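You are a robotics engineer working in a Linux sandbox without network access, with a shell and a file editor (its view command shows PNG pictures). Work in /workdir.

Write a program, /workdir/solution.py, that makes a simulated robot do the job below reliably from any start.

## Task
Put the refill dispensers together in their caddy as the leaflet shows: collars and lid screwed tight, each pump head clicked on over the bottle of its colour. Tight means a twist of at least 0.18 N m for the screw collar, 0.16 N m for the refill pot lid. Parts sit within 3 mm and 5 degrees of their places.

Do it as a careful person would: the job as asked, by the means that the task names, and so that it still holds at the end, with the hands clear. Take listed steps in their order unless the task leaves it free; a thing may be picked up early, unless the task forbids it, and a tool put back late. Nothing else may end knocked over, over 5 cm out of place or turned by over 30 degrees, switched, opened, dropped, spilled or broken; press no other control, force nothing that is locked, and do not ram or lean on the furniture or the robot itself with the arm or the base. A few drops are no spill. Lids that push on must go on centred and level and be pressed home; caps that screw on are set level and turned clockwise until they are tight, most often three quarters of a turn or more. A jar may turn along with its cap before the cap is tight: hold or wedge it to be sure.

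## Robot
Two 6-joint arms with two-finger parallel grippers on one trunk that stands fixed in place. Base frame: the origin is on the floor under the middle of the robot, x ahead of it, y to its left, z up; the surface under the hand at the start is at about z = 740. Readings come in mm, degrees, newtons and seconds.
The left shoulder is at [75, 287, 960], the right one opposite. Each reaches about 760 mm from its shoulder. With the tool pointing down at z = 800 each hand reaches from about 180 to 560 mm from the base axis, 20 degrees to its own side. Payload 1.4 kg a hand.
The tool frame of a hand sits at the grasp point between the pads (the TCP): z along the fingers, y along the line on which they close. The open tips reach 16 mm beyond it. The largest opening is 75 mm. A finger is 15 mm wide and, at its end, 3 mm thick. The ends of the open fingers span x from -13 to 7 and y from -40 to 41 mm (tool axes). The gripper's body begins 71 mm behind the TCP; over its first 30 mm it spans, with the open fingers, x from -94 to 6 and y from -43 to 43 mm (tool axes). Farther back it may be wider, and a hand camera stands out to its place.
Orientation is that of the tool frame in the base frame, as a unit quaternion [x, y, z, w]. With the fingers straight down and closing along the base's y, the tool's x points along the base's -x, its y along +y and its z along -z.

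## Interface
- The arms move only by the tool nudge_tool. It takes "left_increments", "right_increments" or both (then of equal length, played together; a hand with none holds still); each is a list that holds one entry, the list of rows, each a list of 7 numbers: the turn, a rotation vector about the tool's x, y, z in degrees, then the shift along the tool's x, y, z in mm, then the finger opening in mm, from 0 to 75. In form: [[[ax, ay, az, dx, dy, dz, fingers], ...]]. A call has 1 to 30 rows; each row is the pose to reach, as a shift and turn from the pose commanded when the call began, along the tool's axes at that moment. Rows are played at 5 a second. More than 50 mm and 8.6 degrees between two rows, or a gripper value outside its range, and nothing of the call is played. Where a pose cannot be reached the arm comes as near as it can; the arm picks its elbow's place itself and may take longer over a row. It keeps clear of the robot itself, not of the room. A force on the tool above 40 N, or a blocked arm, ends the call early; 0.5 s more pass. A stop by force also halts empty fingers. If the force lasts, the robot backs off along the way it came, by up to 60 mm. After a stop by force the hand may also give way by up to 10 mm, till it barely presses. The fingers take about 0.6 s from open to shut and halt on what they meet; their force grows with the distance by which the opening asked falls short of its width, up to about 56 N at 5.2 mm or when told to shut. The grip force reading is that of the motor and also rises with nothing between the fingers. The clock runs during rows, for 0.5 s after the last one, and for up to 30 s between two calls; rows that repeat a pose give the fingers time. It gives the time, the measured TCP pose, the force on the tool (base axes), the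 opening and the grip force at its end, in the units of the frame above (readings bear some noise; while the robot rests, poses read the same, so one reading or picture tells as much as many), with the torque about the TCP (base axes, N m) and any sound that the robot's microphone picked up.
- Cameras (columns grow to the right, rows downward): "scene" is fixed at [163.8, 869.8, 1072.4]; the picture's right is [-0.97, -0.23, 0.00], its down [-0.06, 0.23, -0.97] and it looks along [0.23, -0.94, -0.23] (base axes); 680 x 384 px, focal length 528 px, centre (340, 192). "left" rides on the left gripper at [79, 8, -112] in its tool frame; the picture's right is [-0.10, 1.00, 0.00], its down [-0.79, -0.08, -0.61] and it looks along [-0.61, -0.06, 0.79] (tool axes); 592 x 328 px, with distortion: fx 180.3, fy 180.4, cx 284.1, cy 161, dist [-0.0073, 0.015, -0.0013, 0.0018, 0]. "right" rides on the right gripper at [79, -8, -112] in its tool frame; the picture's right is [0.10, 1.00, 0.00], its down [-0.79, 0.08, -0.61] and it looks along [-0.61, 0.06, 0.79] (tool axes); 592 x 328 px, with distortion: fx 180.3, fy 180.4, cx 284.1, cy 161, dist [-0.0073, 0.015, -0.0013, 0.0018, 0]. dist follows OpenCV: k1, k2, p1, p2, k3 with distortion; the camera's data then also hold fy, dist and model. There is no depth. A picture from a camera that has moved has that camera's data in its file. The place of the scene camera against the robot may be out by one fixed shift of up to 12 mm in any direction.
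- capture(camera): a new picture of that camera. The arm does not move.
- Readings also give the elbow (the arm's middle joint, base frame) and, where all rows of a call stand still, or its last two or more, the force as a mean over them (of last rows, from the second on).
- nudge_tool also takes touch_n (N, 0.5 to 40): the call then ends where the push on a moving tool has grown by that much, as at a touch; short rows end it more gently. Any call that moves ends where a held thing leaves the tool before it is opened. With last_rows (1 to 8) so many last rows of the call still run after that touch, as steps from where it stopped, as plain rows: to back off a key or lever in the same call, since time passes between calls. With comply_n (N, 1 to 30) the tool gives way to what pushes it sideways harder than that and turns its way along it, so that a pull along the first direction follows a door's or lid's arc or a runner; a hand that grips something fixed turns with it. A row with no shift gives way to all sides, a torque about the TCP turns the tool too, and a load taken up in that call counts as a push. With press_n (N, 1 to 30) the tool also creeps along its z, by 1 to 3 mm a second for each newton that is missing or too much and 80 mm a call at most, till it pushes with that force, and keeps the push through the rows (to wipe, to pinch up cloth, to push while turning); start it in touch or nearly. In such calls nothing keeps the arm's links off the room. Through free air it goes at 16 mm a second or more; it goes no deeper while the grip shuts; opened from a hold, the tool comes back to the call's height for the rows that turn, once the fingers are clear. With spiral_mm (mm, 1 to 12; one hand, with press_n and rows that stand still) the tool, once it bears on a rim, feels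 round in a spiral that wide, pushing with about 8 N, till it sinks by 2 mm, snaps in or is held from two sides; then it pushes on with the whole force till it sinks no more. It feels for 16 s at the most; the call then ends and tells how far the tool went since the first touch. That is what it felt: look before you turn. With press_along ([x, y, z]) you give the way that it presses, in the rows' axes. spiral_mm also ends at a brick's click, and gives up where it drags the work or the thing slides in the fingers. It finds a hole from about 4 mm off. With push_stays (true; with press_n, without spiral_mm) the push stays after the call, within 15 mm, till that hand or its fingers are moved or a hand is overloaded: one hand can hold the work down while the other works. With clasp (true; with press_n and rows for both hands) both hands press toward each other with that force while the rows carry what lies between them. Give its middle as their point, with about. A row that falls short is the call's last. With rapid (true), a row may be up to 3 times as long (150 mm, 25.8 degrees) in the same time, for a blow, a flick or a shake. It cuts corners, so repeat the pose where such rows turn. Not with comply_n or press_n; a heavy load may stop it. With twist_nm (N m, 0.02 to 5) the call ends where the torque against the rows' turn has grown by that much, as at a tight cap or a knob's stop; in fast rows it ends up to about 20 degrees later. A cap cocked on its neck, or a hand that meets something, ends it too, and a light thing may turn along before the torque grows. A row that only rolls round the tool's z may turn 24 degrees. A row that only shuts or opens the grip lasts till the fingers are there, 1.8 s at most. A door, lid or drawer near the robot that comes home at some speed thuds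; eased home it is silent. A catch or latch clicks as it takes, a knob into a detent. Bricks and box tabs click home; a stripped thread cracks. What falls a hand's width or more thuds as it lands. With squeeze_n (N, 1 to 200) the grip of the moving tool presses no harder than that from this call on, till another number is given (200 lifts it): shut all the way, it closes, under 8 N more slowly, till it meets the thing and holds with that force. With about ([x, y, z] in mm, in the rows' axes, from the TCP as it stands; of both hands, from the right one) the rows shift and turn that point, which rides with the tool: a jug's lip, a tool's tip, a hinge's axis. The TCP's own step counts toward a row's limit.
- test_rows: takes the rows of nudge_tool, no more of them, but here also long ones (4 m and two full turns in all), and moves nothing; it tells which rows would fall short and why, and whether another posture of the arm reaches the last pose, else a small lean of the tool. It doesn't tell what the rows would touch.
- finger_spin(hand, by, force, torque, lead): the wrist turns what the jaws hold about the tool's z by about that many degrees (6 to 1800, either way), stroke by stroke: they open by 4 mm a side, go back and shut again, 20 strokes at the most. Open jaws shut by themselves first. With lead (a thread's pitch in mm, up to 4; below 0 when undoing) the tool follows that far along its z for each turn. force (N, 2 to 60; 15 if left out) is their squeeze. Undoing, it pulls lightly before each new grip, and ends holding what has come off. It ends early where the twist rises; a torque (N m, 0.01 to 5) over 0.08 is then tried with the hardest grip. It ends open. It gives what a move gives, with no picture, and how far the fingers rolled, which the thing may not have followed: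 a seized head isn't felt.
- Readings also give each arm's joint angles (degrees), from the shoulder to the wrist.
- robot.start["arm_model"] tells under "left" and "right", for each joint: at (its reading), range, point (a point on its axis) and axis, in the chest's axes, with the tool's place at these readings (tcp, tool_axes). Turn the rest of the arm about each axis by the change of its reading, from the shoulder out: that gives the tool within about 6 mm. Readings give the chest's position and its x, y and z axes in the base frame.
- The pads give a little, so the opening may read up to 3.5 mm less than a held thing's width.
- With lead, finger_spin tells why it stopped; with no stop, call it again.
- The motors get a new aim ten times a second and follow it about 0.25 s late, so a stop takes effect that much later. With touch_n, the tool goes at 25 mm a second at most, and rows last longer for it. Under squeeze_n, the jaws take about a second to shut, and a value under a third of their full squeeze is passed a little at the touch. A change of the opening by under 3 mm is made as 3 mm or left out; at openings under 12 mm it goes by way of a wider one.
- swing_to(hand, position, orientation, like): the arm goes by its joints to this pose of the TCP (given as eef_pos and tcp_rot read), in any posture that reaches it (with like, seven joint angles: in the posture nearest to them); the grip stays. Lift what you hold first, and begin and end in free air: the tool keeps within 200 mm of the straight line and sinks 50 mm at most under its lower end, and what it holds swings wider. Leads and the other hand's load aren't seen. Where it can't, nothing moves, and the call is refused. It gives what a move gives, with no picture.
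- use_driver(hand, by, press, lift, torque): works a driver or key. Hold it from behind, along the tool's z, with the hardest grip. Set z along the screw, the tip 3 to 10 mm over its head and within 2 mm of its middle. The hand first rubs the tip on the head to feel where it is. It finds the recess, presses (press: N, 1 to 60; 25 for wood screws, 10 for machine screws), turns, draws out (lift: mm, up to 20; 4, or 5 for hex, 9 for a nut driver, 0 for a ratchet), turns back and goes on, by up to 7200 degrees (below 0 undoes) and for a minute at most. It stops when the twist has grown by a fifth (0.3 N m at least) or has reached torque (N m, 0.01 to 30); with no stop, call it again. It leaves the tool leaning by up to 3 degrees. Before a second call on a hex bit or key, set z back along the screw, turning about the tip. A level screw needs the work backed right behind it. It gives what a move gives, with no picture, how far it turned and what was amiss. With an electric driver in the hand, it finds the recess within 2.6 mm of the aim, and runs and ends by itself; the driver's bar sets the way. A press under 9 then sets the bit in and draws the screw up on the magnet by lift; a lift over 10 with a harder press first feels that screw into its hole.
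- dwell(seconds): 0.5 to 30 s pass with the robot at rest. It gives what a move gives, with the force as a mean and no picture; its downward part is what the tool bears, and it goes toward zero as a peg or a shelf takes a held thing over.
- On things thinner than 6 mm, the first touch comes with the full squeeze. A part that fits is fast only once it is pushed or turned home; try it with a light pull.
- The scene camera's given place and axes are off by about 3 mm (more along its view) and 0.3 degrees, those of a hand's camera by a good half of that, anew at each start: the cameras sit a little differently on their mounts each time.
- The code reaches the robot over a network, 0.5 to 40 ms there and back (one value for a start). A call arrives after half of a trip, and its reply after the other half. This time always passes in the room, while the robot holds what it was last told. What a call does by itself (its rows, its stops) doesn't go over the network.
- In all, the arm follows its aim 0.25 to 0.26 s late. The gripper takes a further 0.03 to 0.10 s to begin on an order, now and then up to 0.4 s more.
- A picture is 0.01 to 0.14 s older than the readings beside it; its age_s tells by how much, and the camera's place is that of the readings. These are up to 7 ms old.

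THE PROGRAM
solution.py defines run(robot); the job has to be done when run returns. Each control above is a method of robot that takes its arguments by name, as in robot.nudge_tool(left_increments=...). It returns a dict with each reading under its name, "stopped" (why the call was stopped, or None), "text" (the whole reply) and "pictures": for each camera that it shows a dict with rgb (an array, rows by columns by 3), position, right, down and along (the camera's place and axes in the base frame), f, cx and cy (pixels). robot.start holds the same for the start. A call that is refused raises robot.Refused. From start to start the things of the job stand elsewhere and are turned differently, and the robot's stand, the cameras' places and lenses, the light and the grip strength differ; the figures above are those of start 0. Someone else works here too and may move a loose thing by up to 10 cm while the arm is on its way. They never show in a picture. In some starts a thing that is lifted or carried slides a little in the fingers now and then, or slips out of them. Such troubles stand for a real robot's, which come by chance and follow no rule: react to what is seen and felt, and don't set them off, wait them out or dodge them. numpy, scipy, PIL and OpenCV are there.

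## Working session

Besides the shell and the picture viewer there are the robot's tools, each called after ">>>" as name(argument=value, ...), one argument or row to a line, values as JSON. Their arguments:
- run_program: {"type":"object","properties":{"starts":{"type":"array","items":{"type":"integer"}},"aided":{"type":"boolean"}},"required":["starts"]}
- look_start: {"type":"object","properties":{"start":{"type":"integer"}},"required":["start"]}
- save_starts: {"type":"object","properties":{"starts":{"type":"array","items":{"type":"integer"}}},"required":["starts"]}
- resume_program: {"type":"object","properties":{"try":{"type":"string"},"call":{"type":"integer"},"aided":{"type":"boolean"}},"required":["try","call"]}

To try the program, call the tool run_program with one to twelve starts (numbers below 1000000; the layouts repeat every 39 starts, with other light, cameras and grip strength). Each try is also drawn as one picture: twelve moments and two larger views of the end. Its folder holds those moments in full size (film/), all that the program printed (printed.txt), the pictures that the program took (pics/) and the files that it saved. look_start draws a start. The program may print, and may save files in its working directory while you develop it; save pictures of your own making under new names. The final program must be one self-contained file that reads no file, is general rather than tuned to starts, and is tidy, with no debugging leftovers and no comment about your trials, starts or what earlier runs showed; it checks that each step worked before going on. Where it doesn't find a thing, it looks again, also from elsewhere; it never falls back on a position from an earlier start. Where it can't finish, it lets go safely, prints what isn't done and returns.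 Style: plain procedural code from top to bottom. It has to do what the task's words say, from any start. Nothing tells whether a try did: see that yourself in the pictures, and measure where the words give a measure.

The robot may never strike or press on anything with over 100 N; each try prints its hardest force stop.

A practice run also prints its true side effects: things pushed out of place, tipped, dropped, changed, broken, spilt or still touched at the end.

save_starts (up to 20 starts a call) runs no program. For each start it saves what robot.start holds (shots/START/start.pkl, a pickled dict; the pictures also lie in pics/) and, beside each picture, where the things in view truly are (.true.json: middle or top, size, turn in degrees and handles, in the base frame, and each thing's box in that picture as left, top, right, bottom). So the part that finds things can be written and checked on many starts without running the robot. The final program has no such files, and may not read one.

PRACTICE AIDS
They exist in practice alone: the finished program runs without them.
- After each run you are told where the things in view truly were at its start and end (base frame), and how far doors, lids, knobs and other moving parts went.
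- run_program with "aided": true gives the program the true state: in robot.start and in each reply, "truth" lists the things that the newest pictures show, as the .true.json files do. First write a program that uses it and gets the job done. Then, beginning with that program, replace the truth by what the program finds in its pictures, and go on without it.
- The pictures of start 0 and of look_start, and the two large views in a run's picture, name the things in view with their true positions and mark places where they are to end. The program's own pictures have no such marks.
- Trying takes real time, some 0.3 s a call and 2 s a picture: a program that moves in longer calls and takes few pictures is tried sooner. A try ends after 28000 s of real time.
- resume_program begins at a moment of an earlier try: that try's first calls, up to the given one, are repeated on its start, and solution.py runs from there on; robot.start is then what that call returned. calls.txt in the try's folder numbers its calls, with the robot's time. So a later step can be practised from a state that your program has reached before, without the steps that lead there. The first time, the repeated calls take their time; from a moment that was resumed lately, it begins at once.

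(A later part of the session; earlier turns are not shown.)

```bash
cd /workdir; cat src/50_calibration.py src/60_planning.py
```

```text
# ---------------------------------------------------------------- calibration

def polar_pose(hand, azimuth, radius, z, pitch=0.0, yaw=0.0):
    """A tool pose given about the hand's own shoulder, with angles counted outward."""
    azimuth, yaw = SIDE[hand] * azimuth, SIDE[hand] * yaw
    place = shoulder(hand) + radius * heading(azimuth)
    return pose([place[0], place[1], z], tool_axes(azimuth + yaw, pitch))


def swing(hand, T, opening=None):
    joints = sweep(hand, S.aim[hand], joints_at(hand, T))
    return play(hand, joints + joints[-1:] * 2, opening)


def park(hand):
    swing(hand, polar_pose(hand, 10, 260, 1000))


def vantage(hand, target, distance, yaw=0.0, pitch=0.0, roll=0.0, lowest=900.0):
    """A pose in reach from which the hand's camera shows the target clear of the fingers."""
    outward = bearing(target - shoulder(hand))
    R = tool_axes(outward + yaw, pitch, roll)
    place = target - R @ (MOUNT[hand][:3, 3] + distance * np.array([-0.33, 0.0, 0.94]))
    place[2] = max(place[2], lowest)
    for back in sorted(range(-200, 300, 10), key=abs):
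        T = pose(place - back * heading(outward), R)
        if joint_room(joints_at(hand, T)) > 5 and T[0, 3] > 215:
            return T
    return None


def sight_caddy(view, guesses):
    """The caddy as one view shows it, starting from these poses, or None."""
    caddy = SimpleNamespace(kind="caddy")
    spread = [20, 20, 15, 4, 4, 6]
    fits = [fit_edges(caddy, T, [view], spread, (6, 4, 3, 2, 2)) for T in guesses]
    best = max(fits, key=lambda fit: fit.match * (fit.count > 70))
    fits = [best] + [fit_edges(caddy, best.T @ pose([shift, 0, 0]), [view], spread, (4, 3, 2, 2)) for shift in (-62, 62)]
    best = max(fits, key=lambda fit: fit.match * (fit.count > 70))
    best.view, best.camera = view, view.camera
    return best if best.match > 0.8 and best.count > 70 else None


def set_errors(x):
    """Sets the arms' model from a list of errors: the trunk's, then each arm's seat, joints and camera."""
    chest = pose([0, 0, 960])
    trunk = chest @ moved(np.eye(4), x[:6]) @ inverse(chest)
    for hand, (seat, zero, mount) in zip(SIDE, x[6:42].reshape(2, 3, 6)):
        S.stand[hand] = trunk @ moved(pose(shoulder(hand)), seat) @ pose(-shoulder(hand))
        S.zero[hand] = zero
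        S.flange[hand] = moved(MOUNT[hand], mount) @ inverse(MOUNT[hand])


def calibrate(sightings):
    """Fits the arms' errors so that all sightings show one caddy that stands level on the table."""
    first = sightings[0].T
    level = pose([first[0, 3], first[1, 3], TABLE], rot_z(bearing(first[:, 0])))
    arm = [2, 2, 2, 0.3, 0.3, 0.01] + [1.2, 1.2, 1.2, 2.5, 2.5, 3] + [1, 1, 1, 0.15, 0.15, 0.15]
    stiffness = 1 / np.array([8, 6, 4, 0.5, 0.8, 0.8] + arm + arm + [100, 100, 30]) ** 2
    noise = np.diag([0.4, 0.4, 0.3, 0.06, 0.06, 0.06]) ** 2
    scales = [np.linalg.cholesky(np.linalg.inv(np.linalg.inv(s.information) + noise)).T for s in sightings]
    seen = [s.T if s.T[:3, 0] @ level[:3, 0] > 0 else s.T @ pose([0, 0, 0], rot_z(180)) for s in sightings]

    def misses(x):
        set_errors(x)
        caddy = moved(level, np.array([x[42], x[43], 0, 0, 0, x[44]]))
        return np.concatenate([scale @ difference(s.camera @ inverse(camera_pose(s.view)) @ caddy, T)
                               for s, scale, T in zip(sightings, scales, seen)])

    x = np.zeros(len(stiffness))
    for scale in (100, 30, 10, 5, 3, 2, 2):
        miss = misses(x)
        if scale > 4:
            J = np.array([misses(x + 0.001 * e) - miss for e in np.eye(len(x))]).T / 0.001
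        weight = np.repeat(1 / (1 + (miss.reshape(-1, 6) ** 2).mean(1) / scale ** 2), 6)
        x -= np.linalg.solve(J.T @ (J * weight[:, None]) + np.diag(stiffness), J.T @ (weight * miss) + stiffness * x)
    miss = misses(x).reshape(-1, 6)
    S.errors = x
    return moved(level, np.array([x[42], x[43], 0, 0, 0, x[44]])), np.sqrt((miss ** 2).mean(1))


def survey(hand):
    """Pictures of the hand's half of the table."""
    views = []
    for azimuth, radius, pitch in ((15, 330, 15), (-15, 330, 15), (-42, 340, 15), (-40, 250, 0), (0, 230, 0)):
        swing(hand, polar_pose(hand, azimuth, radius, 960, pitch))
        views.append(look(hand))
    return views


def study_caddy(hand, T):
    """Sightings of the caddy from postures that differ in every joint."""
    views, sightings = [], []
    for distance, yaw, pitch, roll in ((250, 0, 10, 0), (240, -60, 5, 20), (270, -25, 30, -20),
                                       (300, 0, 40, 0), (270, 25, 30, 20), (240, 60, 5, -20)):
        spot = vantage(hand, T[:3, 3] + UP * CADDY_TOP, distance, yaw, pitch, roll, lowest=920)
        if spot is not None:
            swing(hand, spot)
            views.append(look(hand))
            sighting = sight_caddy(views[-1], [T] + [guess for _, guess in caddy_guesses(views[-1])[:2]])
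            sightings += [sighting] if sighting else []
    return views, sightings


# ---------------------------------------------------------------- keeping clear

NUMBERS = itertools.count()


def new_thing(kind, T, colour=None):
    return SimpleNamespace(number=next(NUMBERS), kind=kind, T=T, colour=colour, halo=1.5, held=None, match=1.0, done=False)


@functools.lru_cache(None)
def gripper_balls(opening):
    """Balls that make up the hand, as rows of centre and radius in the tool frame."""
    balls = []
    for z in (16, 10, 3, -4, -12, -20, -29, -38, -48, -56, -62, -70):
        front = np.interp(-z, (-16, 20, 48, 62), (-6, -42, -74, -94))
        thick = np.interp(-z, (-16, 20, 48, 62), (3, 11, 19, 24))
        for share in np.linspace(0, 1, int((7 - front) / 12) + 2):
            for outward in (0, thick + share * (3 - thick)):
                balls += [(7 + share * (front - 7), side * (opening / 2 + outward), z, 0) for side in (-1, 1)]
    balls += [(x, y, -86, 16) for x in (-79, -56, -32, -9) for y in (-28, -9, 9, 28)]
    balls += [(-44, 0, -120, 32), (-44, 0, -166, 45), (87, 0, -123, 25)] + [(x, 0, -127, 8) for x in (5, 25, 45)]
    return np.array(balls)


@functools.lru_cache(None)
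def thing_balls(kind):
    """Points on a thing's skin, in the form of gripper_balls."""
    points = []
    for is_round, low, high in SOLIDS[kind]:
        for z in np.linspace(low[2], high[2], int((high[2] - low[2]) / 12) + 2):
            if is_round:
                points += [high[0] * heading(angle) + z * UP for angle in range(0, 360, 45)]
            else:
                xs, ys = (np.linspace(low[i], high[i], int((high[i] - low[i]) / 14) + 2) for i in (0, 1))
                points += [(x, y, z) for x in xs for y in ys[[0, -1]]] + [(x, y, z) for x in xs[[0, -1]] for y in ys]
    return np.c_[points, np.zeros(len(points))]


def placed(T, balls):
    return np.c_[apply(T, balls[:, :3]), balls[:, 3]]


def gap_to(thing, balls):
    """The least distance between balls and a thing."""
    local = (balls[:, :3] - thing.T[:3, 3]) @ thing.T[:3, :3]
    nearest = np.inf
    for is_round, low, high in SOLIDS[thing.kind]:
        out = np.abs(local - (low + high) / 2) - (high - low) / 2
        if is_round:
            out = np.c_[np.hypot(local[:, 0], local[:, 1]) - high[0], out[:, 2]]
        distance = np.linalg.norm(np.maximum(out, 0), axis=1) + np.minimum(out.max(1), 0)
        nearest = min(nearest, (distance - balls[:, 3]).min())
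    return nearest


def clearance(balls, skip=(), tread=0.0):
    """The least distance between balls and the room; table and boards count as so much farther away."""
    nearest = (balls[:, 2] - balls[:, 3]).min() - TABLE + tread
    low, high = (balls[:, :3] - balls[:, 3:]).min(0) - 40, (balls[:, :3] + balls[:, 3:]).max(0) + 40
    for thing in S.things:
        if thing.held is None and not any(thing is other for other in skip):
            middle, half = extent(thing.kind)
            middle, half = apply(thing.T, middle), np.abs(thing.T[:3, :3]) @ half
            if (middle + half > low).all() and (middle - half < high).all():
                gap = gap_to(thing, balls)
                nearest = min(nearest, gap + tread * (thing.kind in ("tray", "board") and gap > 0))
    return nearest


def hand_balls(hand):
    """The hand with what it holds."""
    balls, load = gripper_balls(round(width(hand))), S.holding[hand]
    return balls if load is None else np.vstack([balls, placed(load.held, thing_balls(load.kind))])


def drawn_in(hand, T):
    """The pose, brought toward the shoulder as far as the arm's reach asks for; or None."""
    inward = unit((shoulder(hand) - T[:3, 3]) * [1, 1, 0])
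    for distance in range(0, 160, 10):
        nearer = pose(T[:3, 3] + distance * inward, T[:3, :3])
        if joint_room(joints_at(hand, nearer)) > 3:
            return nearer
    return None


def travel(hand, goal, opening=None):
    """Takes the hand up, across and down to the goal, no higher than it must go to clear everything."""
    start, balls = aim(hand), hand_balls(hand)
    if opening is not None:
        balls = np.vstack([balls, gripper_balls(round(opening))])
    ways = []
    for height in np.arange(min(start[2, 3], goal[2, 3]), 1100, 20):
        a, b = (drawn_in(hand, raised(T, max(height - T[2, 3], 0))) for T in (start, goal))
        if a is None or b is None:
            continue
        up, down = straight(hand, start, a, 25), straight(hand, b, goal, 20)
        if up and down:
            qa, qb = up[-1], joints_at(hand, b)
            across = [qa + share * (qb - qa) for share in np.linspace(0, 1, 4 + int(np.abs(qb - qa).max() / 2.5))]
            gap = clearance(np.vstack([placed(tool_at(hand, q), balls) for q in across]))
            ends = clearance(np.vstack([placed(tool_at(hand, q), balls) for q in up + down]))
            ways.append((min(gap, 17, 6 * ends), up + sweep(hand, qa, qb) + down))
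            if ways[-1][0] >= 17:
                break
    if not ways:
        return "out of reach"
    joints = max(ways, key=lambda way: way[0])[1]
    return play(hand, joints + joints[-1:], opening)


# ---------------------------------------------------------------- choosing grips

# Width, height of the pads' middle over the foot, and how far that point lies beyond the TCP.
GRIP = {"bottle": (40, 60, 0), "pot": (40, 35, 7), "lid": (43.4, 10, 8), "collar": (30, 10, 8),
        "head": (18, 10, 8), "insert": (12, 94.5, 8), "caddy": (21, 22, 6)}
PITCHES = (-10, 0, 8, 15, 22, 30, 37)


def grip_pose(kind, yaw, pitch):
    """The tool's pose in the frame of an upright thing that it grips."""
    _, height, beyond = GRIP[kind]
    R = tool_axes(yaw, pitch)
    return pose(height * UP - beyond * R[:, 2], R)


def grip_yaws(kind):
    if kind in ("bottle", "pot"):
        return (0, 90, 180, 270)
    if kind == "caddy":
        return (90, 270)
    if kind == "head":
        return [middle + aside for middle in (90, 270) for aside in (-40, -20, 0, 20, 40)]
    return range(0, 360, 15)


def symmetries(kind):
    return {"bottle": (0, 90, 180, 270), "pot": (0, 90, 180, 270), "head": (0,), "caddy": (0,)}.get(kind, range(0, 360, 15))


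def stance_cost(hand, T, opening, rise, skip=()):
    """How bad it is to come down from a height to pose T and work there; infinite where it cannot be done."""
    low, high = joints_at(hand, T), joints_at(hand, raised(T, rise))
    room = min(joint_room(low), joint_room(high))
    if room < 4:
        return np.inf
    balls = gripper_balls(round(opening))
    gap = clearance(np.vstack([placed(raised(T, z), balls) for z in np.linspace(0, rise, int(rise / 15) + 2)]), skip, 10)
    if gap < 3:
        return np.inf
    return (max(22 - room, 0) / 12) ** 2 + (max(12 - gap, 0) / 4) ** 2 + (low[5] / 100) ** 2


def stack_at(T):
    """The things that stand on the upright axis through pose T."""
    return [thing for thing in S.things if thing.kind in GRIP and np.linalg.norm((thing.T - T)[:2, 3]) < 8]


def stroke_range(hand, kind, seat, pitch):
    """The longest run of grip yaws, in the seat's frame, over which the hand can turn a cap there."""
    outward = bearing(seat[:3, 3] - shoulder(hand)) - bearing(seat[:, 0])
    runs = [[]]
    for yaw in outward + np.arange(-105, 106, 15):
        if stance_cost(hand, seat @ grip_pose(kind, yaw, pitch), GRIP[kind][0] + 10, 16, stack_at(seat)) < 2.5:
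            runs[-1].append(yaw)
        else:
            runs.append([])
    run = max(runs, key=len)
    return (run[0], run[-1]) if len(run) > 1 else None


# For each kind: how wide the fingers open round it, and from what height it is taken and put.
SPREAD = {"bottle": 58, "pot": 58, "lid": 62, "collar": 50, "head": 38, "insert": 34, "caddy": 36}
RISE = {"bottle": (60, 40), "pot": (50, 40), "lid": (45, 30), "collar": (45, 50), "head": (45, 25),
        "insert": (95, 95), "caddy": (45, 20)}


def putting_costs(hand, kind, goal, pitch):
    """What it costs to put a thing at the goal with each grip; a view across the caddy is worth something."""
    opening, rise, skip = GRIP[kind][0] + 10, RISE[kind][1], stack_at(goal)
    return {yaw: stance_cost(hand, goal @ grip_pose(kind, yaw, pitch), opening, rise, skip)
            + (kind != "caddy") * 1.5 * np.cos(np.radians(yaw)) ** 2 for yaw in grip_yaws(kind)}


def plan_grip(hand, thing, goal):
    """The cheapest way to take an upright thing to a goal: the grip on it and the tool's pose at the goal."""
    kind, best = thing.kind, SimpleNamespace(cost=np.inf)
    skip = [thing] + [other for other in S.things if (kind, other.kind) == ("insert", "rack")]
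    for pitch in PITCHES:
        takes = {yaw: stance_cost(hand, thing.T @ grip_pose(kind, yaw, pitch), SPREAD[kind], RISE[kind][0], skip)
                 for yaw in grip_yaws(kind)}
        if min(takes.values()) == np.inf:
            continue
        S.things.remove(thing)
        puts = putting_costs(hand, kind, goal, pitch)
        S.things.append(thing)
        for (yaw, cost), (put_yaw, put_cost) in itertools.product(takes.items(), puts.items()):
            cost += put_cost + (pitch / 20) ** 2
            if cost < best.cost and (yaw == put_yaw or kind not in ("head", "caddy")):
                best = SimpleNamespace(cost=cost, pitch=pitch, yaw=yaw, put_yaw=put_yaw)
    return best if best.cost < np.inf else None


def seat_in(caddy_pose, pocket, height=0.0):
    return caddy_pose @ pose([POCKETS[pocket], 0, POCKET_FLOOR + height])


def plan_caddy(caddy):
    """Poses for the caddy at which both hands can work on it, best first."""
    options = []
    front = min(thing.T[0, 3] for thing in S.things if thing.kind in ("tray", "board")) - 210
    for x, y, yaw in itertools.product(range(300, 481, 15), range(-150, 166, 15), range(0, 360, 10)):
        T = pose([x, y, TABLE], rot_z(yaw))
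        pockets = apply(T, [[along, 0, 0] for along in POCKETS])
        left, right = (np.linalg.norm((pockets - shoulder(hand))[:, :2], axis=1) for hand in SIDE)
        cost = (np.maximum(np.r_[right[:3] - 400, left[:3] - 460, left[3] - 420], 0) ** 2).sum() / 40 ** 2
        cost += (np.maximum(320 - pockets[:, 0], 0) ** 2).sum() / 25 ** 2 + 2 * np.cos(np.radians(yaw)) ** 2
        cost += (wrap(yaw - bearing(caddy.T[:, 0])) / 120) ** 2
        if pockets[:, 0].min() - 50 > front:
            options.append((cost, T))
    options.sort(key=lambda option: option[0])
    found = []
    for cost, T in options:
        if len(found) >= 12 and cost > sorted(c for c, _ in found)[11]:
            break
        gap = clearance(placed(T, thing_balls("caddy")), [caddy], 12)
        near = clearance(placed(raised(T, 12), thing_balls("caddy")), [caddy], 50)
        if gap > 11.9 and near > 12 and min(gap_to(b, placed(T, thing_balls("caddy"))) for b in S.things if b.kind in ("tray", "board")) > 15:
            found.append((cost + (max(40 - near, 0) / 12) ** 2, T))
    return sorted(found, key=lambda option: option[0])[:12]
```

```bash
cd /workdir; cat src/70_handling.py src/75_screwing.py; cat dev/build.py dev/dbg.py dev/cal.py dev/world.py
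```

```text
# ---------------------------------------------------------------- taking and putting

SWELL = {"bottle": 0.015, "pot": 0.015, "lid": 0.02, "collar": 0.03, "head": 0.04, "insert": 0.02, "caddy": 0.002}
SQUEEZE = {"bottle": 200, "pot": 200, "lid": 30, "collar": 30, "head": 200, "insert": 25, "caddy": 200}


def note(*words):
    pass


def refit(thing, views, spread, reaches=(4, 3, 2, 2)):
    """Fits a thing anew near where it is thought to be; tells whether the views bear that out."""
    others = [other for other in S.things if other is not thing and other.kind in GRIP]
    fit = fit_edges(thing, thing.T, views, spread, reaches, others, swell=SWELL[thing.kind])
    note("  refit", thing.kind, fit.count, round(fit.match, 2), round(fit.size, 3), difference(fit.T, thing.T), fit.T[:3, 3])
    if fit.count < 12 or fit.match < 0.45:
        return False
    thing.T, thing.match = fit.T, fit.match
    return True


def standing(kind, loose=4.0):
    """The freedoms of a thing that stands on something."""
    return [loose, loose, 0.3, 0.1, 0.1, 0.01 if kind in ("lid", "collar", "insert") else loose]


def held_pose(hand):
    return tool(hand) @ S.holding[hand].held


def check_load(hand, others=()):
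    """Takes a picture and measures anew how the thing lies in the fingers, where it may have slid."""
    thing, view, T = S.holding[hand], look(hand), tool(hand)
    before, swell = held_pose(hand), SWELL[thing.kind]
    best = fit_edges(thing, before, [view], [0.3, 0.7, 0.3, 0.4, 0.4, 0.4], (3, 2, 2), others, None, swell, T[:3, :3])
    if best.match < 0.85 * thing.match or np.abs(difference(best.T, before)).max() > 0.7:
        for slide, tilt in itertools.product((0, 3, 6, 9, 13), (0, -7, 7)):
            guess = turned(raised(before, -slide), T[:3, 3], tilt * T[:3, 1])
            fit = fit_edges(thing, guess, [view], [2.5, 0.8, 2.5, 1, 5, 1], (4, 3, 2, 2), others, None, swell / 3, T[:3, :3])
            if fit.match > best.match + 0.04:
                best = fit
    note("  load", thing.kind, best.count, round(best.match, 2), round(best.size, 3), difference(best.T, before))
    thing.T, thing.held, thing.match = best.T, inverse(T) @ best.T, best.match
    return view


def pick(hand, thing, plan):
    kind, grip = thing.kind, grip_pose(thing.kind, plan.yaw, plan.pitch)
    travel(hand, raised(thing.T @ grip, 50), SPREAD[kind])
    views = [look(hand)]
    refit(thing, views, standing(kind), (7, 5, 3, 2, 2))
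    creep(hand, raised(thing.T @ grip, 12), 12)
    views.append(look(hand))
    refit(thing, views, standing(kind, 2))
    settle(hand, thing.T @ grip, 0.8)
    set_fingers(hand, 0, squeeze_n=SQUEEZE[kind])
    thing.held, S.holding[hand] = inverse(tool(hand)) @ thing.T, thing
    note("  shut", width(hand), thing.held[:3, 3])
    refit(thing, [look(hand)], standing(kind, 1.5))
    thing.held = inverse(tool(hand)) @ thing.T
    S.load[hand] = torques(hand, S.q[hand], UP * WEIGHT[kind], np.zeros(3)) / STIFFNESS
    shift(hand, UP * (92 if kind == "insert" else 25), pace=12)
    check_load(hand)


WEIGHT = {"bottle": 0.8, "pot": 0.5, "lid": 0.1, "collar": 0.1, "head": 0.1, "insert": 0.1, "caddy": 1.5}


def let_go(hand, rise=45):
    thing = S.holding[hand]
    thing.T = held_pose(hand)
    set_fingers(hand, GRIP[thing.kind][0] + 12)
    thing.held, S.holding[hand], S.load[hand] = None, None, np.zeros(6)
    go(hand, raised(tool(hand), rise), pace=12)


def bear(hand, T, force, radii=(0, 0), turns=0.0):
    """Pushes the held thing down with a force at its pose T, circling from one radius to the other."""
    held, rows = S.holding[hand].held, []
    shares = np.linspace(0, 1, int(7 * turns))
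    offsets = [np.interp(s, (0, 1), radii) * heading(360 * turns * s) for s in shares] + [np.zeros(3)] * 3
    for offset in offsets:
        q = joints_at(hand, moved(T @ inverse(held), np.r_[offset, 0, 0, 0]))
        rows.append(q + S.load[hand] + torques(hand, q, -UP * force, held[:3, 3]) / STIFFNESS)
    return play(hand, rows)


def hold_at(hand, T, tolerance=0.6):
    held = S.holding[hand].held
    return settle(hand, T @ inverse(held), tolerance, held[:3, 3])


def turn_for(hand, goal, put_yaw):
    """The goal, turned by the thing's symmetry so that the hand comes to stand as planned."""
    thing = S.holding[hand]
    turn = wrap(put_yaw - bearing(inverse(thing.held)[:, 1]) + 90)
    step = {"bottle": 90, "pot": 90, "head": 1e6, "caddy": 1e6}.get(thing.kind, 0.01)
    return pose([0, 0, 0], rot_z(round(turn / step) * step))
# ---------------------------------------------------------------- screwing

LEAD = 3.0
TIGHT = 0.29  # N m, well above what is asked for and well below what strips a thread


def best_strokes(hand, cap):
    """The pitch at which the hand turns the cap farthest in one stroke, and the yaws at the stroke's ends."""
    ranges = [(pitch, stroke_range(hand, cap.kind, cap.T, pitch)) for pitch in (0, 8, 15, 22, 30)]
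    ranges = [(min(ends[1] - ends[0], 150) - 1.5 * pitch, pitch, *ends) for pitch, ends in ranges if ends]
    return max(ranges)[1:] if ranges else None


def arc(hand, cap, pitch, start, end, step, force=0.0):
    """The joints that take the hand round the cap's axis between two yaws, pushing down with a force."""
    rows = []
    for yaw in np.linspace(start, end, int(abs(end - start) / step) + 2)[1:]:
        grip = grip_pose(cap.kind, yaw, pitch)
        q = joints_at(hand, raised(cap.T @ grip, 1.5))
        rows.append(q + torques(hand, q, -UP * force, inverse(grip)[:3, 3]) / STIFFNESS)
    return rows


def yaw_on(hand, cap, near):
    """The hand's yaw in the cap's frame."""
    return near + wrap(bearing((inverse(cap.T) @ tool(hand))[:, 1]) - 90 - near)


def twist_of(hand):
    """The clockwise twist with which the hand turns, without the joints' friction."""
    return S.reading[hand + "_ft_torque"][2] - 0.04


def tighten(hand, cap, pitch, yaw, last):
    """Turns on in small steps, pressing down so that the caddy stays; tells whether the cap got tight."""
    firm = 0
    while yaw - 4 > last - 8 and firm < 2:
        rows = arc(hand, cap, pitch, yaw, yaw - 3.6, 1.5, 7.0)
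        play(hand, rows + rows[-1:])
        yaw = yaw_on(hand, cap, yaw)
        note("   tighten", round(yaw, 1), twist_of(hand), S.reading[hand + "_ft_torque"])
        firm = firm + 1 if twist_of(hand) > TIGHT else 0
    return firm == 2


def screw(hand, cap):
    """Turns a cap that sits on its neck clockwise, stroke by stroke; tells whether it got tight."""
    pitch, last, first = best_strokes(hand, cap)
    note("  strokes", pitch, last, first)
    opening, turn, tight = GRIP[cap.kind][0] + 11, 0.0, False
    travel(hand, raised(cap.T @ grip_pose(cap.kind, first, pitch), 35), opening)
    while turn < 1500 and not tight:
        settle(hand, raised(cap.T @ grip_pose(cap.kind, first, pitch), 1.5), 1.0, tries=3)
        set_fingers(hand, 0, squeeze_n=45)
        rows = arc(hand, cap, pitch, first, last, 7 if turn < 500 else 4, 2.5)
        stopped = play(hand, rows + rows[-1:], twist_nm=0.15)
        yaw = yaw_on(hand, cap, (first + last) / 2)
        note("  stroke", round(turn + first - yaw), stopped, twist_of(hand), difference(tool(hand), cap.T @ grip_pose(cap.kind, yaw, pitch))[:3])
        if stopped or twist_of(hand) > 0.15:
            tight = tighten(hand, cap, pitch, yaw, last)
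            yaw = yaw_on(hand, cap, yaw)
        turn += first - yaw
        cap.T = raised(cap.T, -LEAD * (first - yaw) / 360)
        play(hand, [S.q[hand]] * 2)
        set_fingers(hand, opening)
        if not tight:
            play(hand, arc(hand, cap, pitch, yaw, first, 8))
    go(hand, raised(tool(hand), 45), pace=12)
    return tight
"""build.py [extra files...] : solution.py = src/*.py + extras"""
import glob,sys
out=''.join(open(f).read().rstrip('\n')+'\n\n\n' for f in sorted(glob.glob('/workdir/src/*.py'))+sys.argv[1:]).rstrip('\n')+'\n'
compile(out,'solution.py','exec'); open('/workdir/solution.py','w').write(out); print(len(out.split('\n')),'lines')
import pickle, time
LOG=[]; TRUTH={}
class Spy:
    def __init__(s,robot): s.r=robot; s.start=robot.start; s.Refused=robot.Refused; s.note(robot.start)
    def note(s,r):
        for t in r.get('truth',[]) or []:
            k=t['name']
            if k in('pump insert','screw collar','pump head'):
                TRUTH[k]=[u for u in TRUTH.get(k,[]) if np.linalg.norm(np.subtract(u['centre'],t['centre']))>15]+[t]
            else: TRUTH[k]=[t]
    def __getattr__(s,name):
        def f(**k):
            r=getattr(s.r,name)(**k); s.note(r)
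            LOG.append(dict(call=name,args=k,**{a:b for a,b in r.items()},q={h:S.q[h]+S.slack[h] for h in S.q},opening=dict(S.opening),n=len(LOG)+1)); return r
        return f
def dump(**k):
    pickle.dump(dict(start=S.robot.start,log=LOG,errors=getattr(S,'errors',None),truth=TRUTH,**k),open('log.pkl','wb'))
def truth_pose(t):
    return pose([t['centre'][0],t['centre'][1],t['foot_top_z'][0]],rot_z(t['yaw']))
np.set_printoptions(precision=2, suppress=True, linewidth=200)
def checkpoint(tag=''):
    n=len(LOG)+getattr(S,'calls0',0); d={k:v for k,v in vars(S).items() if k not in('robot','reading')}; d['calls0']=n
    pickle.dump(d,open(f'state_{n}.pkl','wb')); print('== checkpoint',n,tag)
def restore(robot,run,n):
    begin(Spy(robot)); vars(S).update(pickle.load(open(f'/workdir/runs/{run}/state_{n}.pkl','rb')))
    global NUMBERS; NUMBERS=itertools.count(1000)
CAL={
5:([0.133, 0.045, -4.2, 0.016, -0.918, 0.004, -0.699, -0.309, 1.11, -0.023, -0.098, -0.0, 1.332, 1.121, -0.853, 1.124, -0.088, -2.979, 1.257, -0.372, 0.662, 0.029, 0.038, 0.029, 0.69, 0.311, -2.16, -0.357, -0.055, -0.0, -1.277, 1.596, -1.566, 4.986, 0.02, -3.905, -3.216, 1.749, 5.43, 0.002, -0.27, -0.085, -20.737, -12.62, 2.649],[[0.99993, -0.01189, 0.0, 6.09914], [0.01189, 0.99993, 0.0, 3.32701], [0.0, 0.0, 1.0, 0.0], [0.0, 0.0, 0.0, 1.0]]),
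1:([0.024, 0.047, 0.228, -0.041, -1.056, 0.007, -0.282, 1.534, 0.251, -0.01, -0.162, -0.0, 0.27, 1.55, -0.444, -0.01, -1.849, 0.323, 1.211, -0.472, 1.026, -0.038, -0.014, 0.026, 0.284, -1.529, -0.194, -0.057, 0.015, -0.0, -0.783, 0.998, 0.023, 2.094, 0.412, -0.941, -0.45, 1.196, 1.065, -0.113, -0.065, -0.059, -3.763, -12.937, -0.483],[[0.99992, -0.01267, 0.0, 3.05725], [0.01267, 0.99992, 0.0, 1.29381], [0.0, 0.0, 1.0, 0.0], [0.0, 0.0, 0.0, 1.0]]),
23:([-0.081, -0.075, 2.619, -0.198, -1.143, -0.008, 0.522, -1.691, -1.11, -0.083, -0.241, 0.0, -0.47, 1.778, -0.009, 0.571, 2.511, -0.331, -1.537, 0.319, 2.768, 0.103, -0.03, -0.019, -0.514, 1.681, 1.765, 0.35, 0.096, 0.0, 1.476, 1.6, -0.128, -2.526, 1.463, -3.869, 0.093, -0.566, 0.153, -0.005, -0.053, 0.017, 12.733, 20.924, 0.623],[[0.99963, 0.02706, 0.0, -4.15173], [-0.02706, 0.99963, 0.0, 4.9085], [0.0, 0.0, 1.0, 0.0], [0.0, 0.0, 0.0, 1.0]]),
}
def use_cal(n):
    set_errors(np.array(CAL[n][0])); S.errors=np.array(CAL[n][0])
    for h in SIDE: S.stand[h]=np.array(CAL[n][1])@S.stand[h]
def say(tag,h):
    r=S.reading; T=tool(h); print(tag,len(LOG),'tcp',T[:3,3],'lag',difference(T,aim(h)),'F',r[h+'_wrist_force'],'M',r[h+'_ft_torque'],'w',r[h+'_width'],r[h+'_gripper_force'],r['stopped'] or '',[x for x in r['text'].split('\n') if not x.startswith(('time','left','right','chest'))])
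def tr(n,near=None):
    L=TRUTH[n]
    return L[0] if near is None else min(L,key=lambda t:np.linalg.norm(np.subtract(t['centre'][:2],near[:2])))
def show(n,near=None):
    t=tr(n,near); print('   ',{k:v for k,v in t.items() if k not in('box','size')})
def resync(h):
    reply=S.robot.swing_to(hand=h,position=S.reading[h+'_eef_pos'],orientation=S.reading[h+'_tcp_rot']); S.aim[h]=joints_for(h,read_pose(S.reading,h)); take(reply)
KINDS={'bottle caddy':('caddy',None),'cleanser dispenser':('bottle','green'),'toner dispenser':('bottle','blue'),'lotion dispenser':('bottle','pink'),'refill pot':('pot','yellow'),'refill pot lid':('lid','gold'),'screw collar':('collar','gold'),'pump head':('head',None),'pump insert':('insert','white')}
def world_from(ts):
    S.things=[new_thing('shelf',np.eye(4))]; tray=None
    for t in ts:
        T=pose([*t['centre'][:2],t['foot_top_z'][0]],rot_z(t['yaw']))
        if t['name'] in KINDS:
            k,c=KINDS[t['name']]
            if k=='head': T=T@pose([0,8.5,0])
            th=new_thing(k,T,c); th.tilt=t['tilt']; S.things.append(th)
        elif t['name']=='bottle board': tray=T
    ins=sorted([t for t in S.things if t.kind=='insert'],key=lambda t:t.T[1,3])
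    mid=ins[1].T if len(ins)==3 else pose((ins[0].T[:3,3]+ins[1].T[:3,3])/2,ins[0].T[:3,:3])
    yaw=bearing(ins[0].T[:3,3]-ins[-1].T[:3,3]); B=pose([*mid[:2,3],740],rot_z(yaw))@pose([0,-65,0])
    for t in ts:
        if t['name']=='pump board': B=pose([*t['centre'][:2],740],rot_z(t['yaw']))
    if tray is None: tray=pose([round((B[0,3]-15)/50)*50+15,round((B[1,3]+5)/50)*50-5+555,740],rot_z(-90))
    S.things+=[new_thing('board',B),new_thing('rack',B@pose([0,RACK_Y,8])),new_thing('tray',tray),new_thing('leaflet',pose([tray[0,3]+200,tray[1,3]-280,740],rot_z(-90)@rot_x(-25)))]
def of(kind,colour=None): return [t for t in S.things if t.kind==kind and colour in(None,t.colour)]
```

```bash
cd /workdir; cat dev/x2lib.py dev/x2.py dev/x3.py dev/lab.py dev/sh.py
```

```text
def note(*w): print(*w)
def start_aided(robot,n):
    begin(Spy(robot)); use_cal(n); world_from([t for L in TRUTH.values() for t in L])
def off(h,T): return difference(inverse(T)@held_pose(h),np.eye(4))
def move_caddy(cad,D):
    h,plan=min(((h,plan_grip(h,cad,D)) for h in SIDE),key=lambda a:a[1].cost if a[1] else 1e9); print(h,plan)
    pick(h,cad,plan); travel(h,raised(D,22)@inverse(cad.held)); check_load(h); creep(h,raised(D,1)@inverse(cad.held)); bear(h,D,3); print(off(h,D)); let_go(h,70)
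    cad.T=pose([*cad.T[:2,3],740],rot_z(bearing(cad.T[:,0]))); refit(cad,[look(h)],standing('caddy')); show('bottle caddy'); return h
def put_jar(h,th,cad,k):
    plan=plan_grip(h,th,seat_in(cad.T,k)); print(th.colour,plan); pick(h,th,plan)
    turn=turn_for(h,None,plan.put_yaw); rim=lambda z=0: seat_in(cad.T,k,22+z)@turn
    travel(h,rim(25)@inverse(th.held))
    for z in (25,4):
        if z<20: hold_at(h,rim(z),1.5)
        v=check_load(h); refit(cad,[v],standing('caddy',3))
    hold_at(h,rim(2)); print('  hover',off(h,rim()))
    bear(h,rim(),3); print('  touch',off(h,rim()))
    for radii in ((1,3),(3,5),(5,7)):
        if off(h,rim())[2]<-3.5: break
        bear(h,rim(),4.5,radii,3); print('  wiggle',off(h,rim()))
    for z in (-8,-16,-22):
        o=off(h,rim()); bear(h,rim(max(z,o[2]-6))@pose([o[0],o[1],0]),4,(1,1),1); print('  down',off(h,rim()))
    if off(h,rim())[2]>-10: raise Exception('not in')
    let_go(h,60); th.T=seat_in(cad.T,k); show(dict(green='cleanser dispenser',blue='toner dispenser',pink='lotion dispenser',yellow='refill pot')[th.colour])
def jar_in(k): return [t for t in S.things if t.kind in('bottle','pot') and t.colour==('green','blue','pink','yellow')[k]][0]
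def sight_jar(h,cad,k,views):
    refit(cad,views,standing('caddy',3)); b=jar_in(k); b.T=seat_in(cad.T,k); refit(b,views,standing('bottle',1)); return b
def put_insert(h,th,cad,k):
    plan=plan_grip(h,th,seat_in(cad.T,k,14)); print(plan); pick(h,th,plan); b=jar_in(k)
    turn=turn_for(h,None,plan.put_yaw); seat=lambda z=0: b.T@pose([0,0,14+z])@turn
    travel(h,seat(100)@inverse(th.held))
    for z in (100,24):
        if z<50: hold_at(h,seat(z),1.5)
        sight_jar(h,cad,k,[check_load(h,[b])])
        if z>50: hold_at(h,seat(88),1.5)
    hold_at(h,seat(21)); print('  hover',off(h,seat()))
    for z in (14,6,1): bear(h,seat(z),1.5); print('  down',off(h,seat()))
    look(h); show('pump insert',seat()[:3,3]); let_go(h,60); th.T=seat(); look(h); show('pump insert',seat()[:3,3])
def twist_lag(h): return (S.aim[h]-S.q[h])
def turn_rows(h,T,a0,a1,force,step=6):
    held=S.holding[h].held; rows=[]
    for a in list(np.linspace(a0,a1,int(abs(a1-a0)/step)+2)[1:])+[a1]:
        q=joints_at(h,T@pose([0,0,0],rot_z(a))@inverse(held)); rows.append(q+S.load[h]+torques(h,q,-UP*force,held[:3,3])/STIFFNESS)
    return rows
def sounds(): return [x for x in S.reading['text'].split('\n') if not x.startswith(('time','left','right','chest'))]
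def put_cap(h,th,cad,k,rest):
    b=jar_in(k); plan=plan_grip(h,th,seat_in(cad.T,k,rest)); print(plan); pick(h,th,plan)
    turn=turn_for(h,None,plan.put_yaw); seat=lambda z=0: pose(b.T[:3,3],cad.T[:3,:3])@pose([0,0,rest+z])@turn
    name='screw collar' if k<3 else 'refill pot lid'
    travel(h,seat(50 if k<3 else 28)@inverse(th.held)); sight_jar(h,cad,k,[check_load(h)])
    if k<3: hold_at(h,seat(38),1)
    z=24 if k<3 else 10
    hold_at(h,seat(z),1); sight_jar(h,cad,k,[check_load(h)]); hold_at(h,seat(z-1)); print('hover',off(h,seat()))
    creep(h,seat(-1)@inverse(th.held),4); print('down',off(h,seat()))
    bear(h,seat(off(h,seat())[2]),3,(1,2.5),2); print('wig',off(h,seat())); let_go(h,40); show(name,seat()[:3,3])
    th.T=seat()@inverse(turn); refit(th,[look(h)],[.5,.5,4,.1,.1,.01]); th.T=seat()@inverse(turn)
    print(screw(h,th)); look(h); show(name,seat()[:3,3]); show('bottle caddy'); checkpoint()
def note(*w): print(*w)
def start_aided(robot,n):
    begin(Spy(robot)); use_cal(n); world_from([t for L in TRUTH.values() for t in L])
def off(h,T): return difference(inverse(T)@held_pose(h),np.eye(4))
def move_caddy(cad,D):
    h,plan=min(((h,plan_grip(h,cad,D)) for h in SIDE),key=lambda a:a[1].cost if a[1] else 1e9); print(h,plan)
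    pick(h,cad,plan); travel(h,raised(D,22)@inverse(cad.held)); check_load(h); creep(h,raised(D,1)@inverse(cad.held)); bear(h,D,3); print(off(h,D)); let_go(h,70)
    cad.T=pose([*cad.T[:2,3],740],rot_z(bearing(cad.T[:,0]))); refit(cad,[look(h)],standing('caddy')); show('bottle caddy'); return h
def put_jar(h,th,cad,k):
    plan=plan_grip(h,th,seat_in(cad.T,k)); print(th.colour,plan); pick(h,th,plan)
    turn=turn_for(h,None,plan.put_yaw); rim=lambda z=0: seat_in(cad.T,k,22+z)@turn
    travel(h,rim(25)@inverse(th.held))
    for z in (25,4):
        if z<20: hold_at(h,rim(z),1.5)
        v=check_load(h); refit(cad,[v],standing('caddy',3))
    hold_at(h,rim(2)); print('  hover',off(h,rim()))
    bear(h,rim(),3); print('  touch',off(h,rim()))
    for radii in ((1,3),(3,5),(5,7)):
        if off(h,rim())[2]<-3.5: break
        bear(h,rim(),4.5,radii,3); print('  wiggle',off(h,rim()))
    for z in (-8,-16,-22):
        o=off(h,rim()); bear(h,rim(max(z,o[2]-6))@pose([o[0],o[1],0]),4,(1,1),1); print('  down',off(h,rim()))
    if off(h,rim())[2]>-10: raise Exception('not in')
    let_go(h,60); th.T=seat_in(cad.T,k); show(dict(green='cleanser dispenser',blue='toner dispenser',pink='lotion dispenser',yellow='refill pot')[th.colour])
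def jar_in(k): return [t for t in S.things if t.kind in('bottle','pot') and t.colour==('green','blue','pink','yellow')[k]][0]
def sight_jar(h,cad,k,views):
    refit(cad,views,standing('caddy',3)); b=jar_in(k); b.T=seat_in(cad.T,k); refit(b,views,standing('bottle',1)); return b
def put_insert(h,th,cad,k):
    plan=plan_grip(h,th,seat_in(cad.T,k,14)); print(plan); pick(h,th,plan); b=jar_in(k)
    turn=turn_for(h,None,plan.put_yaw); seat=lambda z=0: b.T@pose([0,0,14+z])@turn
    travel(h,seat(100)@inverse(th.held))
    for z in (100,24):
        if z<50: hold_at(h,seat(z),1.5)
        sight_jar(h,cad,k,[check_load(h,[b])])
        if z>50: hold_at(h,seat(88),1.5)
    hold_at(h,seat(21)); print('  hover',off(h,seat()))
    for z in (14,6,1): bear(h,seat(z),1.5); print('  down',off(h,seat()))
    look(h); show('pump insert',seat()[:3,3]); let_go(h,60); th.T=seat(); look(h); show('pump insert',seat()[:3,3])
def run(robot):
    start_aided(robot,1)
    try:
        park('right'); park('left'); cad=of('caddy')[0]
        h=move_caddy(cad,plan_caddy(cad)[0][1])
        if h=='right': park(h)
        for k,c in ((3,'yellow'),(0,'green'),(1,'blue'),(2,'pink')):
            put_jar('left',[t for t in S.things if t.colour==c and t.kind in('bottle','pot')][0],cad,k)
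        look('left'); show('bottle caddy'); travel('left',polar_pose('left',10,260,1000)); checkpoint()
        for k,th in enumerate(of('insert')): put_insert('right',th,cad,k); checkpoint()
    finally: dump()
def run(robot):
    restore(robot,'019_start1',452); cad=of('caddy')[0]; h='right'
    try:
        for th in of('head'): print(th.T[:3,3],plan_grip(h,th,seat_in(cad.T,0,112)))
        k=0; th=min(of('head'),key=lambda t:t.T[0,3]); b=jar_in(k)
        plan=plan_grip(h,th,seat_in(cad.T,k,112)); pick(h,th,plan)
        seat=lambda z=0: pose(b.T[:3,3],cad.T[:3,:3])@pose([0,0,122.5+z])
        travel(h,seat(25)@inverse(th.held)); sight_jar(h,cad,k,[check_load(h)])
        hold_at(h,seat(6),1); sight_jar(h,cad,k,[check_load(h)]); hold_at(h,seat(3)); print('hover',off(h,seat())); checkpoint()
        for z in (0,-3,-6,-9):
            creep(h,seat(z)@inverse(th.held),3); o=off(h,seat()); print(z,o,tr('pump head',seat()[:3,3])['centre'],tr('pump head',seat()[:3,3])['foot_top_z'])
            if o[2]>z+2: break
        look(h)
        for r in ((.5,3),(3,5)):
            if off(h,seat())[2]>-3: bear(h,seat(off(h,seat())[2]),1.5,r,4); print('wig',off(h,seat()))
        for F in (3,6,9,12,15,18,22,26):
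            o=off(h,seat()); bear(h,seat(o[2]),F); t=tr('pump head',seat()[:3,3]); print(F,off(h,seat()),S.reading[h+'_wrist_force'],t['foot_top_z'],t['tilt'],sounds())
            if 'click' in S.reading['text']: break
        look(h); play(h,[S.q[h]]*2); let_go(h,40); look(h); show('pump head',seat()[:3,3]); th.T=seat(-10); park(h); checkpoint()
        put_cap('left',of('lid')[0],cad,3,48)
    finally: dump()
import glob, pickle, sys, time, os, json
for f in sorted(glob.glob('/workdir/src/*.py')): exec(compile(open(f).read(),f,'exec'))
sys.path.insert(0,'/workdir/dev')
from view import *
np.set_printoptions(precision=2, suppress=True, linewidth=200)
def T_of(p,q): return pose(p,Rotation.from_quat(q).as_matrix())
def camT(p):
    R=np.array([p['right'],p['down'],p['along']]).T; U,_,V=np.linalg.svd(R); return pose(p['position'],U@V)
def overlay(view,items,k=3,crop=None,others=()):
    im=cv2.resize(view.lens['rgb'],None,fx=k,fy=k,interpolation=cv2.INTER_CUBIC)
    cs,_=cv2.findContours(cv2.resize(view.free,None,fx=k,fy=k,interpolation=cv2.INTER_NEAREST),cv2.RETR_LIST,cv2.CHAIN_APPROX_NONE); cv2.drawContours(im,cs,-1,(0,0,255),1)
    allp=[]
    for th,T in items:
        P,uv,n=visible_edges(view,th,T,[o for o in others if o is not th])
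        if not len(P): continue
        d,s=nearest_edges(view.image,uv,n,2); allp.append(uv)
        for a,e,q in zip(uv,d,s): cv2.circle(im,tuple(np.round((a+.5)*k-.5).astype(int)),1 if k<5 else 2,(0,255,0) if abs(e)<.6 and q>10 else (255,0,0),-1)
    if crop and allp:
        uv=np.vstack(allp); lo=np.maximum(uv.min(0)-crop,0)*k; hi=(uv.max(0)+crop)*k; im=im[int(lo[1]):int(hi[1]),int(lo[0]):int(hi[0])]
    return np.ascontiguousarray(im[::-1,::-1])
def truths(st,L):
    TR={}
    for l in [st]+L:
        for t in l.get('truth',[]): TR[t['name'],tuple(t['centre'])]=t
    return list(TR.values())
def load(run,align=True):
    D=pickle.load(open(f'/workdir/runs/{run}/log.pkl','rb'))
    S.zero={};S.stand={};S.flange={}; set_errors(D['errors']); V=[]; w=dict(left=75,right=75)
    for l in D['log']:
        if l['call']=='capture':
            h=l['args']['camera']
            if h=='scene': continue
            v=make_view(h,l['pictures'][h],l['q'][h],w[h]); v.n=l['n']; v.truth=l.get('truth'); V.append(v)
        elif 'left_width' in l: w={h:l[h+'_width'] for h in SIDE}
    if align and D['truth']:
        t=D['truth']['bottle caddy'][0]; T=pose([*t['centre'][:2],740],rot_z(t['yaw']))
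        fs=[s for s in (sight_caddy(v,[T]) for v in V[:22:3]) if s and np.linalg.norm(s.T[:3,3]-T[:3,3])<25]
        d=np.median([difference(s.T,T) for s in fs],0); d[2:5]=0; A=T@inverse(moved(T,d)); D['align']=A
        for h in SIDE: S.stand[h]=A@S.stand[h]
        for v in V: v.camera=camera_pose(v)
    return D,V
def mosaic(V,z=740,step=1.5):
    xs,ys=np.arange(100,800,step),np.arange(-650,650,step); acc=0;W=0
    for v in V:
        im,ok=top_view(v,z,xs,ys); g=np.stack(np.broadcast_arrays(xs[:,None],ys[None,:],float(z)),-1)-v.camera[:3,3]
        w=ok*(abs(g[...,2])/np.linalg.norm(g,axis=2))**12; acc=acc+im*w[...,None]; W=W+w
    im=(acc/(W[...,None]+1e-12)).astype(np.uint8)[::-1,::-1].copy()
    for x in range(100,800,100): cv2.line(im,(0,int((xs[-1]-x)/step)),(len(ys),int((xs[-1]-x)/step)),(0,255,255),1)
    for y in range(-600,650,100): cv2.line(im,(int((ys[-1]-y)/step),0),(int((ys[-1]-y)/step),len(xs)),(0,255,255) if y else (255,0,0),1)
    return im
def load2(run,n):
    ns={}; exec(open('/workdir/dev/cal.py').read().split('def use_cal')[0],ns)
    D=pickle.load(open(f'/workdir/runs/{run}/log.pkl','rb'))
    S.zero={};S.stand={};S.flange={}; set_errors(np.array(ns['CAL'][n][0])); V={}; w={h:D['start'][h+'_width'] for h in SIDE}
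    for h in SIDE: S.stand[h]=np.array(ns['CAL'][n][1])@S.stand[h]
    for l in D['log']:
        if l['call']=='capture':
            h=l['args']['camera']
            if h=='scene': continue
            v=make_view(h,l['pictures'][h],l['q'][h],w[h]); v.n=l['n']; v.truth=l.get('truth'); v.w=w[h]; V[v.n]=v
        elif 'left_width' in l: w={h:l[h+'_width'] for h in SIDE}
    return D,V
def rectify(v,O,ex,ey,us,vs,k=6,grid=10):
    u=np.arange(us[0],us[1],1/k); w=np.arange(vs[1],vs[0],-1/k)
    P=np.array(O,float)+u[None,:,None]*np.array(ex)+w[:,None,None]*np.array(ey)
    im=sample(v.lens['rgb'],project(v.lens,v.camera,P),cv2.INTER_CUBIC).copy()
    for a in range(-300,300,grid):
        for b in range(-300,300,grid):
            if us[0]<a<us[1] and vs[0]<b<vs[1]: cv2.circle(im,(int((a-us[0])*k),int((vs[1]-b)*k)),2 if a and b else 3,(255,0,0),-1)
    return im
def facing(v,p,us,vs,k=6,grid=10):
    d=unit((np.array(p,float)-v.camera[:3,3])*[1,1,0]); return rectify(v,p,np.cross(d,UP),UP,us,vs,k,grid)
def zoom(v,p,half=40,k=5):
    u=project(v.lens,v.camera,np.array([p],float))[0]; im=cv2.getRectSubPix(v.lens['rgb'],(2*half,2*half),tuple(map(float,np.round(u)+.5)))
    return cv2.resize(im[::-1,::-1],None,fx=k,fy=k,interpolation=cv2.INTER_CUBIC)
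def scatter(xs,ys,lim,title,size=300):
    im=np.full((size,size,3),255,np.uint8); f=lambda v,l:int(size/2+v/l*size/2)
    for g in np.arange(-5,5,.5): cv2.line(im,(f(g,lim[0]),0),(f(g,lim[0]),size),(220,)*3 if g else (0,0,0)); cv2.line(im,(0,f(g,lim[1])),(size,f(g,lim[1])),(220,)*3 if g else (0,0,0))
    for (x,y),c in zip(zip(xs,ys),[(255,0,0),(0,0,255),(0,160,0),(0,0,0)]):
        for a,b in zip(x,y): cv2.circle(im,(f(a,lim[0]),f(-b,lim[1])),2,c,-1)
    cv2.putText(im,title,(4,14),0,.45,(0,0,0)); return im
"""sh.py run [first [last]] [cols] [crop]: contact sheet of a run's hand pictures"""
import sys,glob; sys.path.insert(0,'/workdir/dev')
from view import *
run=sys.argv[1]; a=int(sys.argv[2]) if len(sys.argv)>2 else 1; b=int(sys.argv[3]) if len(sys.argv)>3 else 9999
cols=int(sys.argv[4]) if len(sys.argv)>4 else 3; crop=eval(sys.argv[5]) if len(sys.argv)>5 else (158,70,458,328); k=float(sys.argv[6]) if len(sys.argv)>6 else 1.6
import pickle
L=pickle.load(open(f'/workdir/runs/{run}/log.pkl','rb'))['log']
it=[(l['pictures'][l['args']['camera']]['rgb'],crop,True,l['n']) for l in L if l['call']=='capture' and a<=l['n']<=b]
sheet(it,'/workdir/tmp/a.png',cols,(int((crop[2]-crop[0])*k),int((crop[3]-crop[1])*k)),.8); print([i[3] for i in it])
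```

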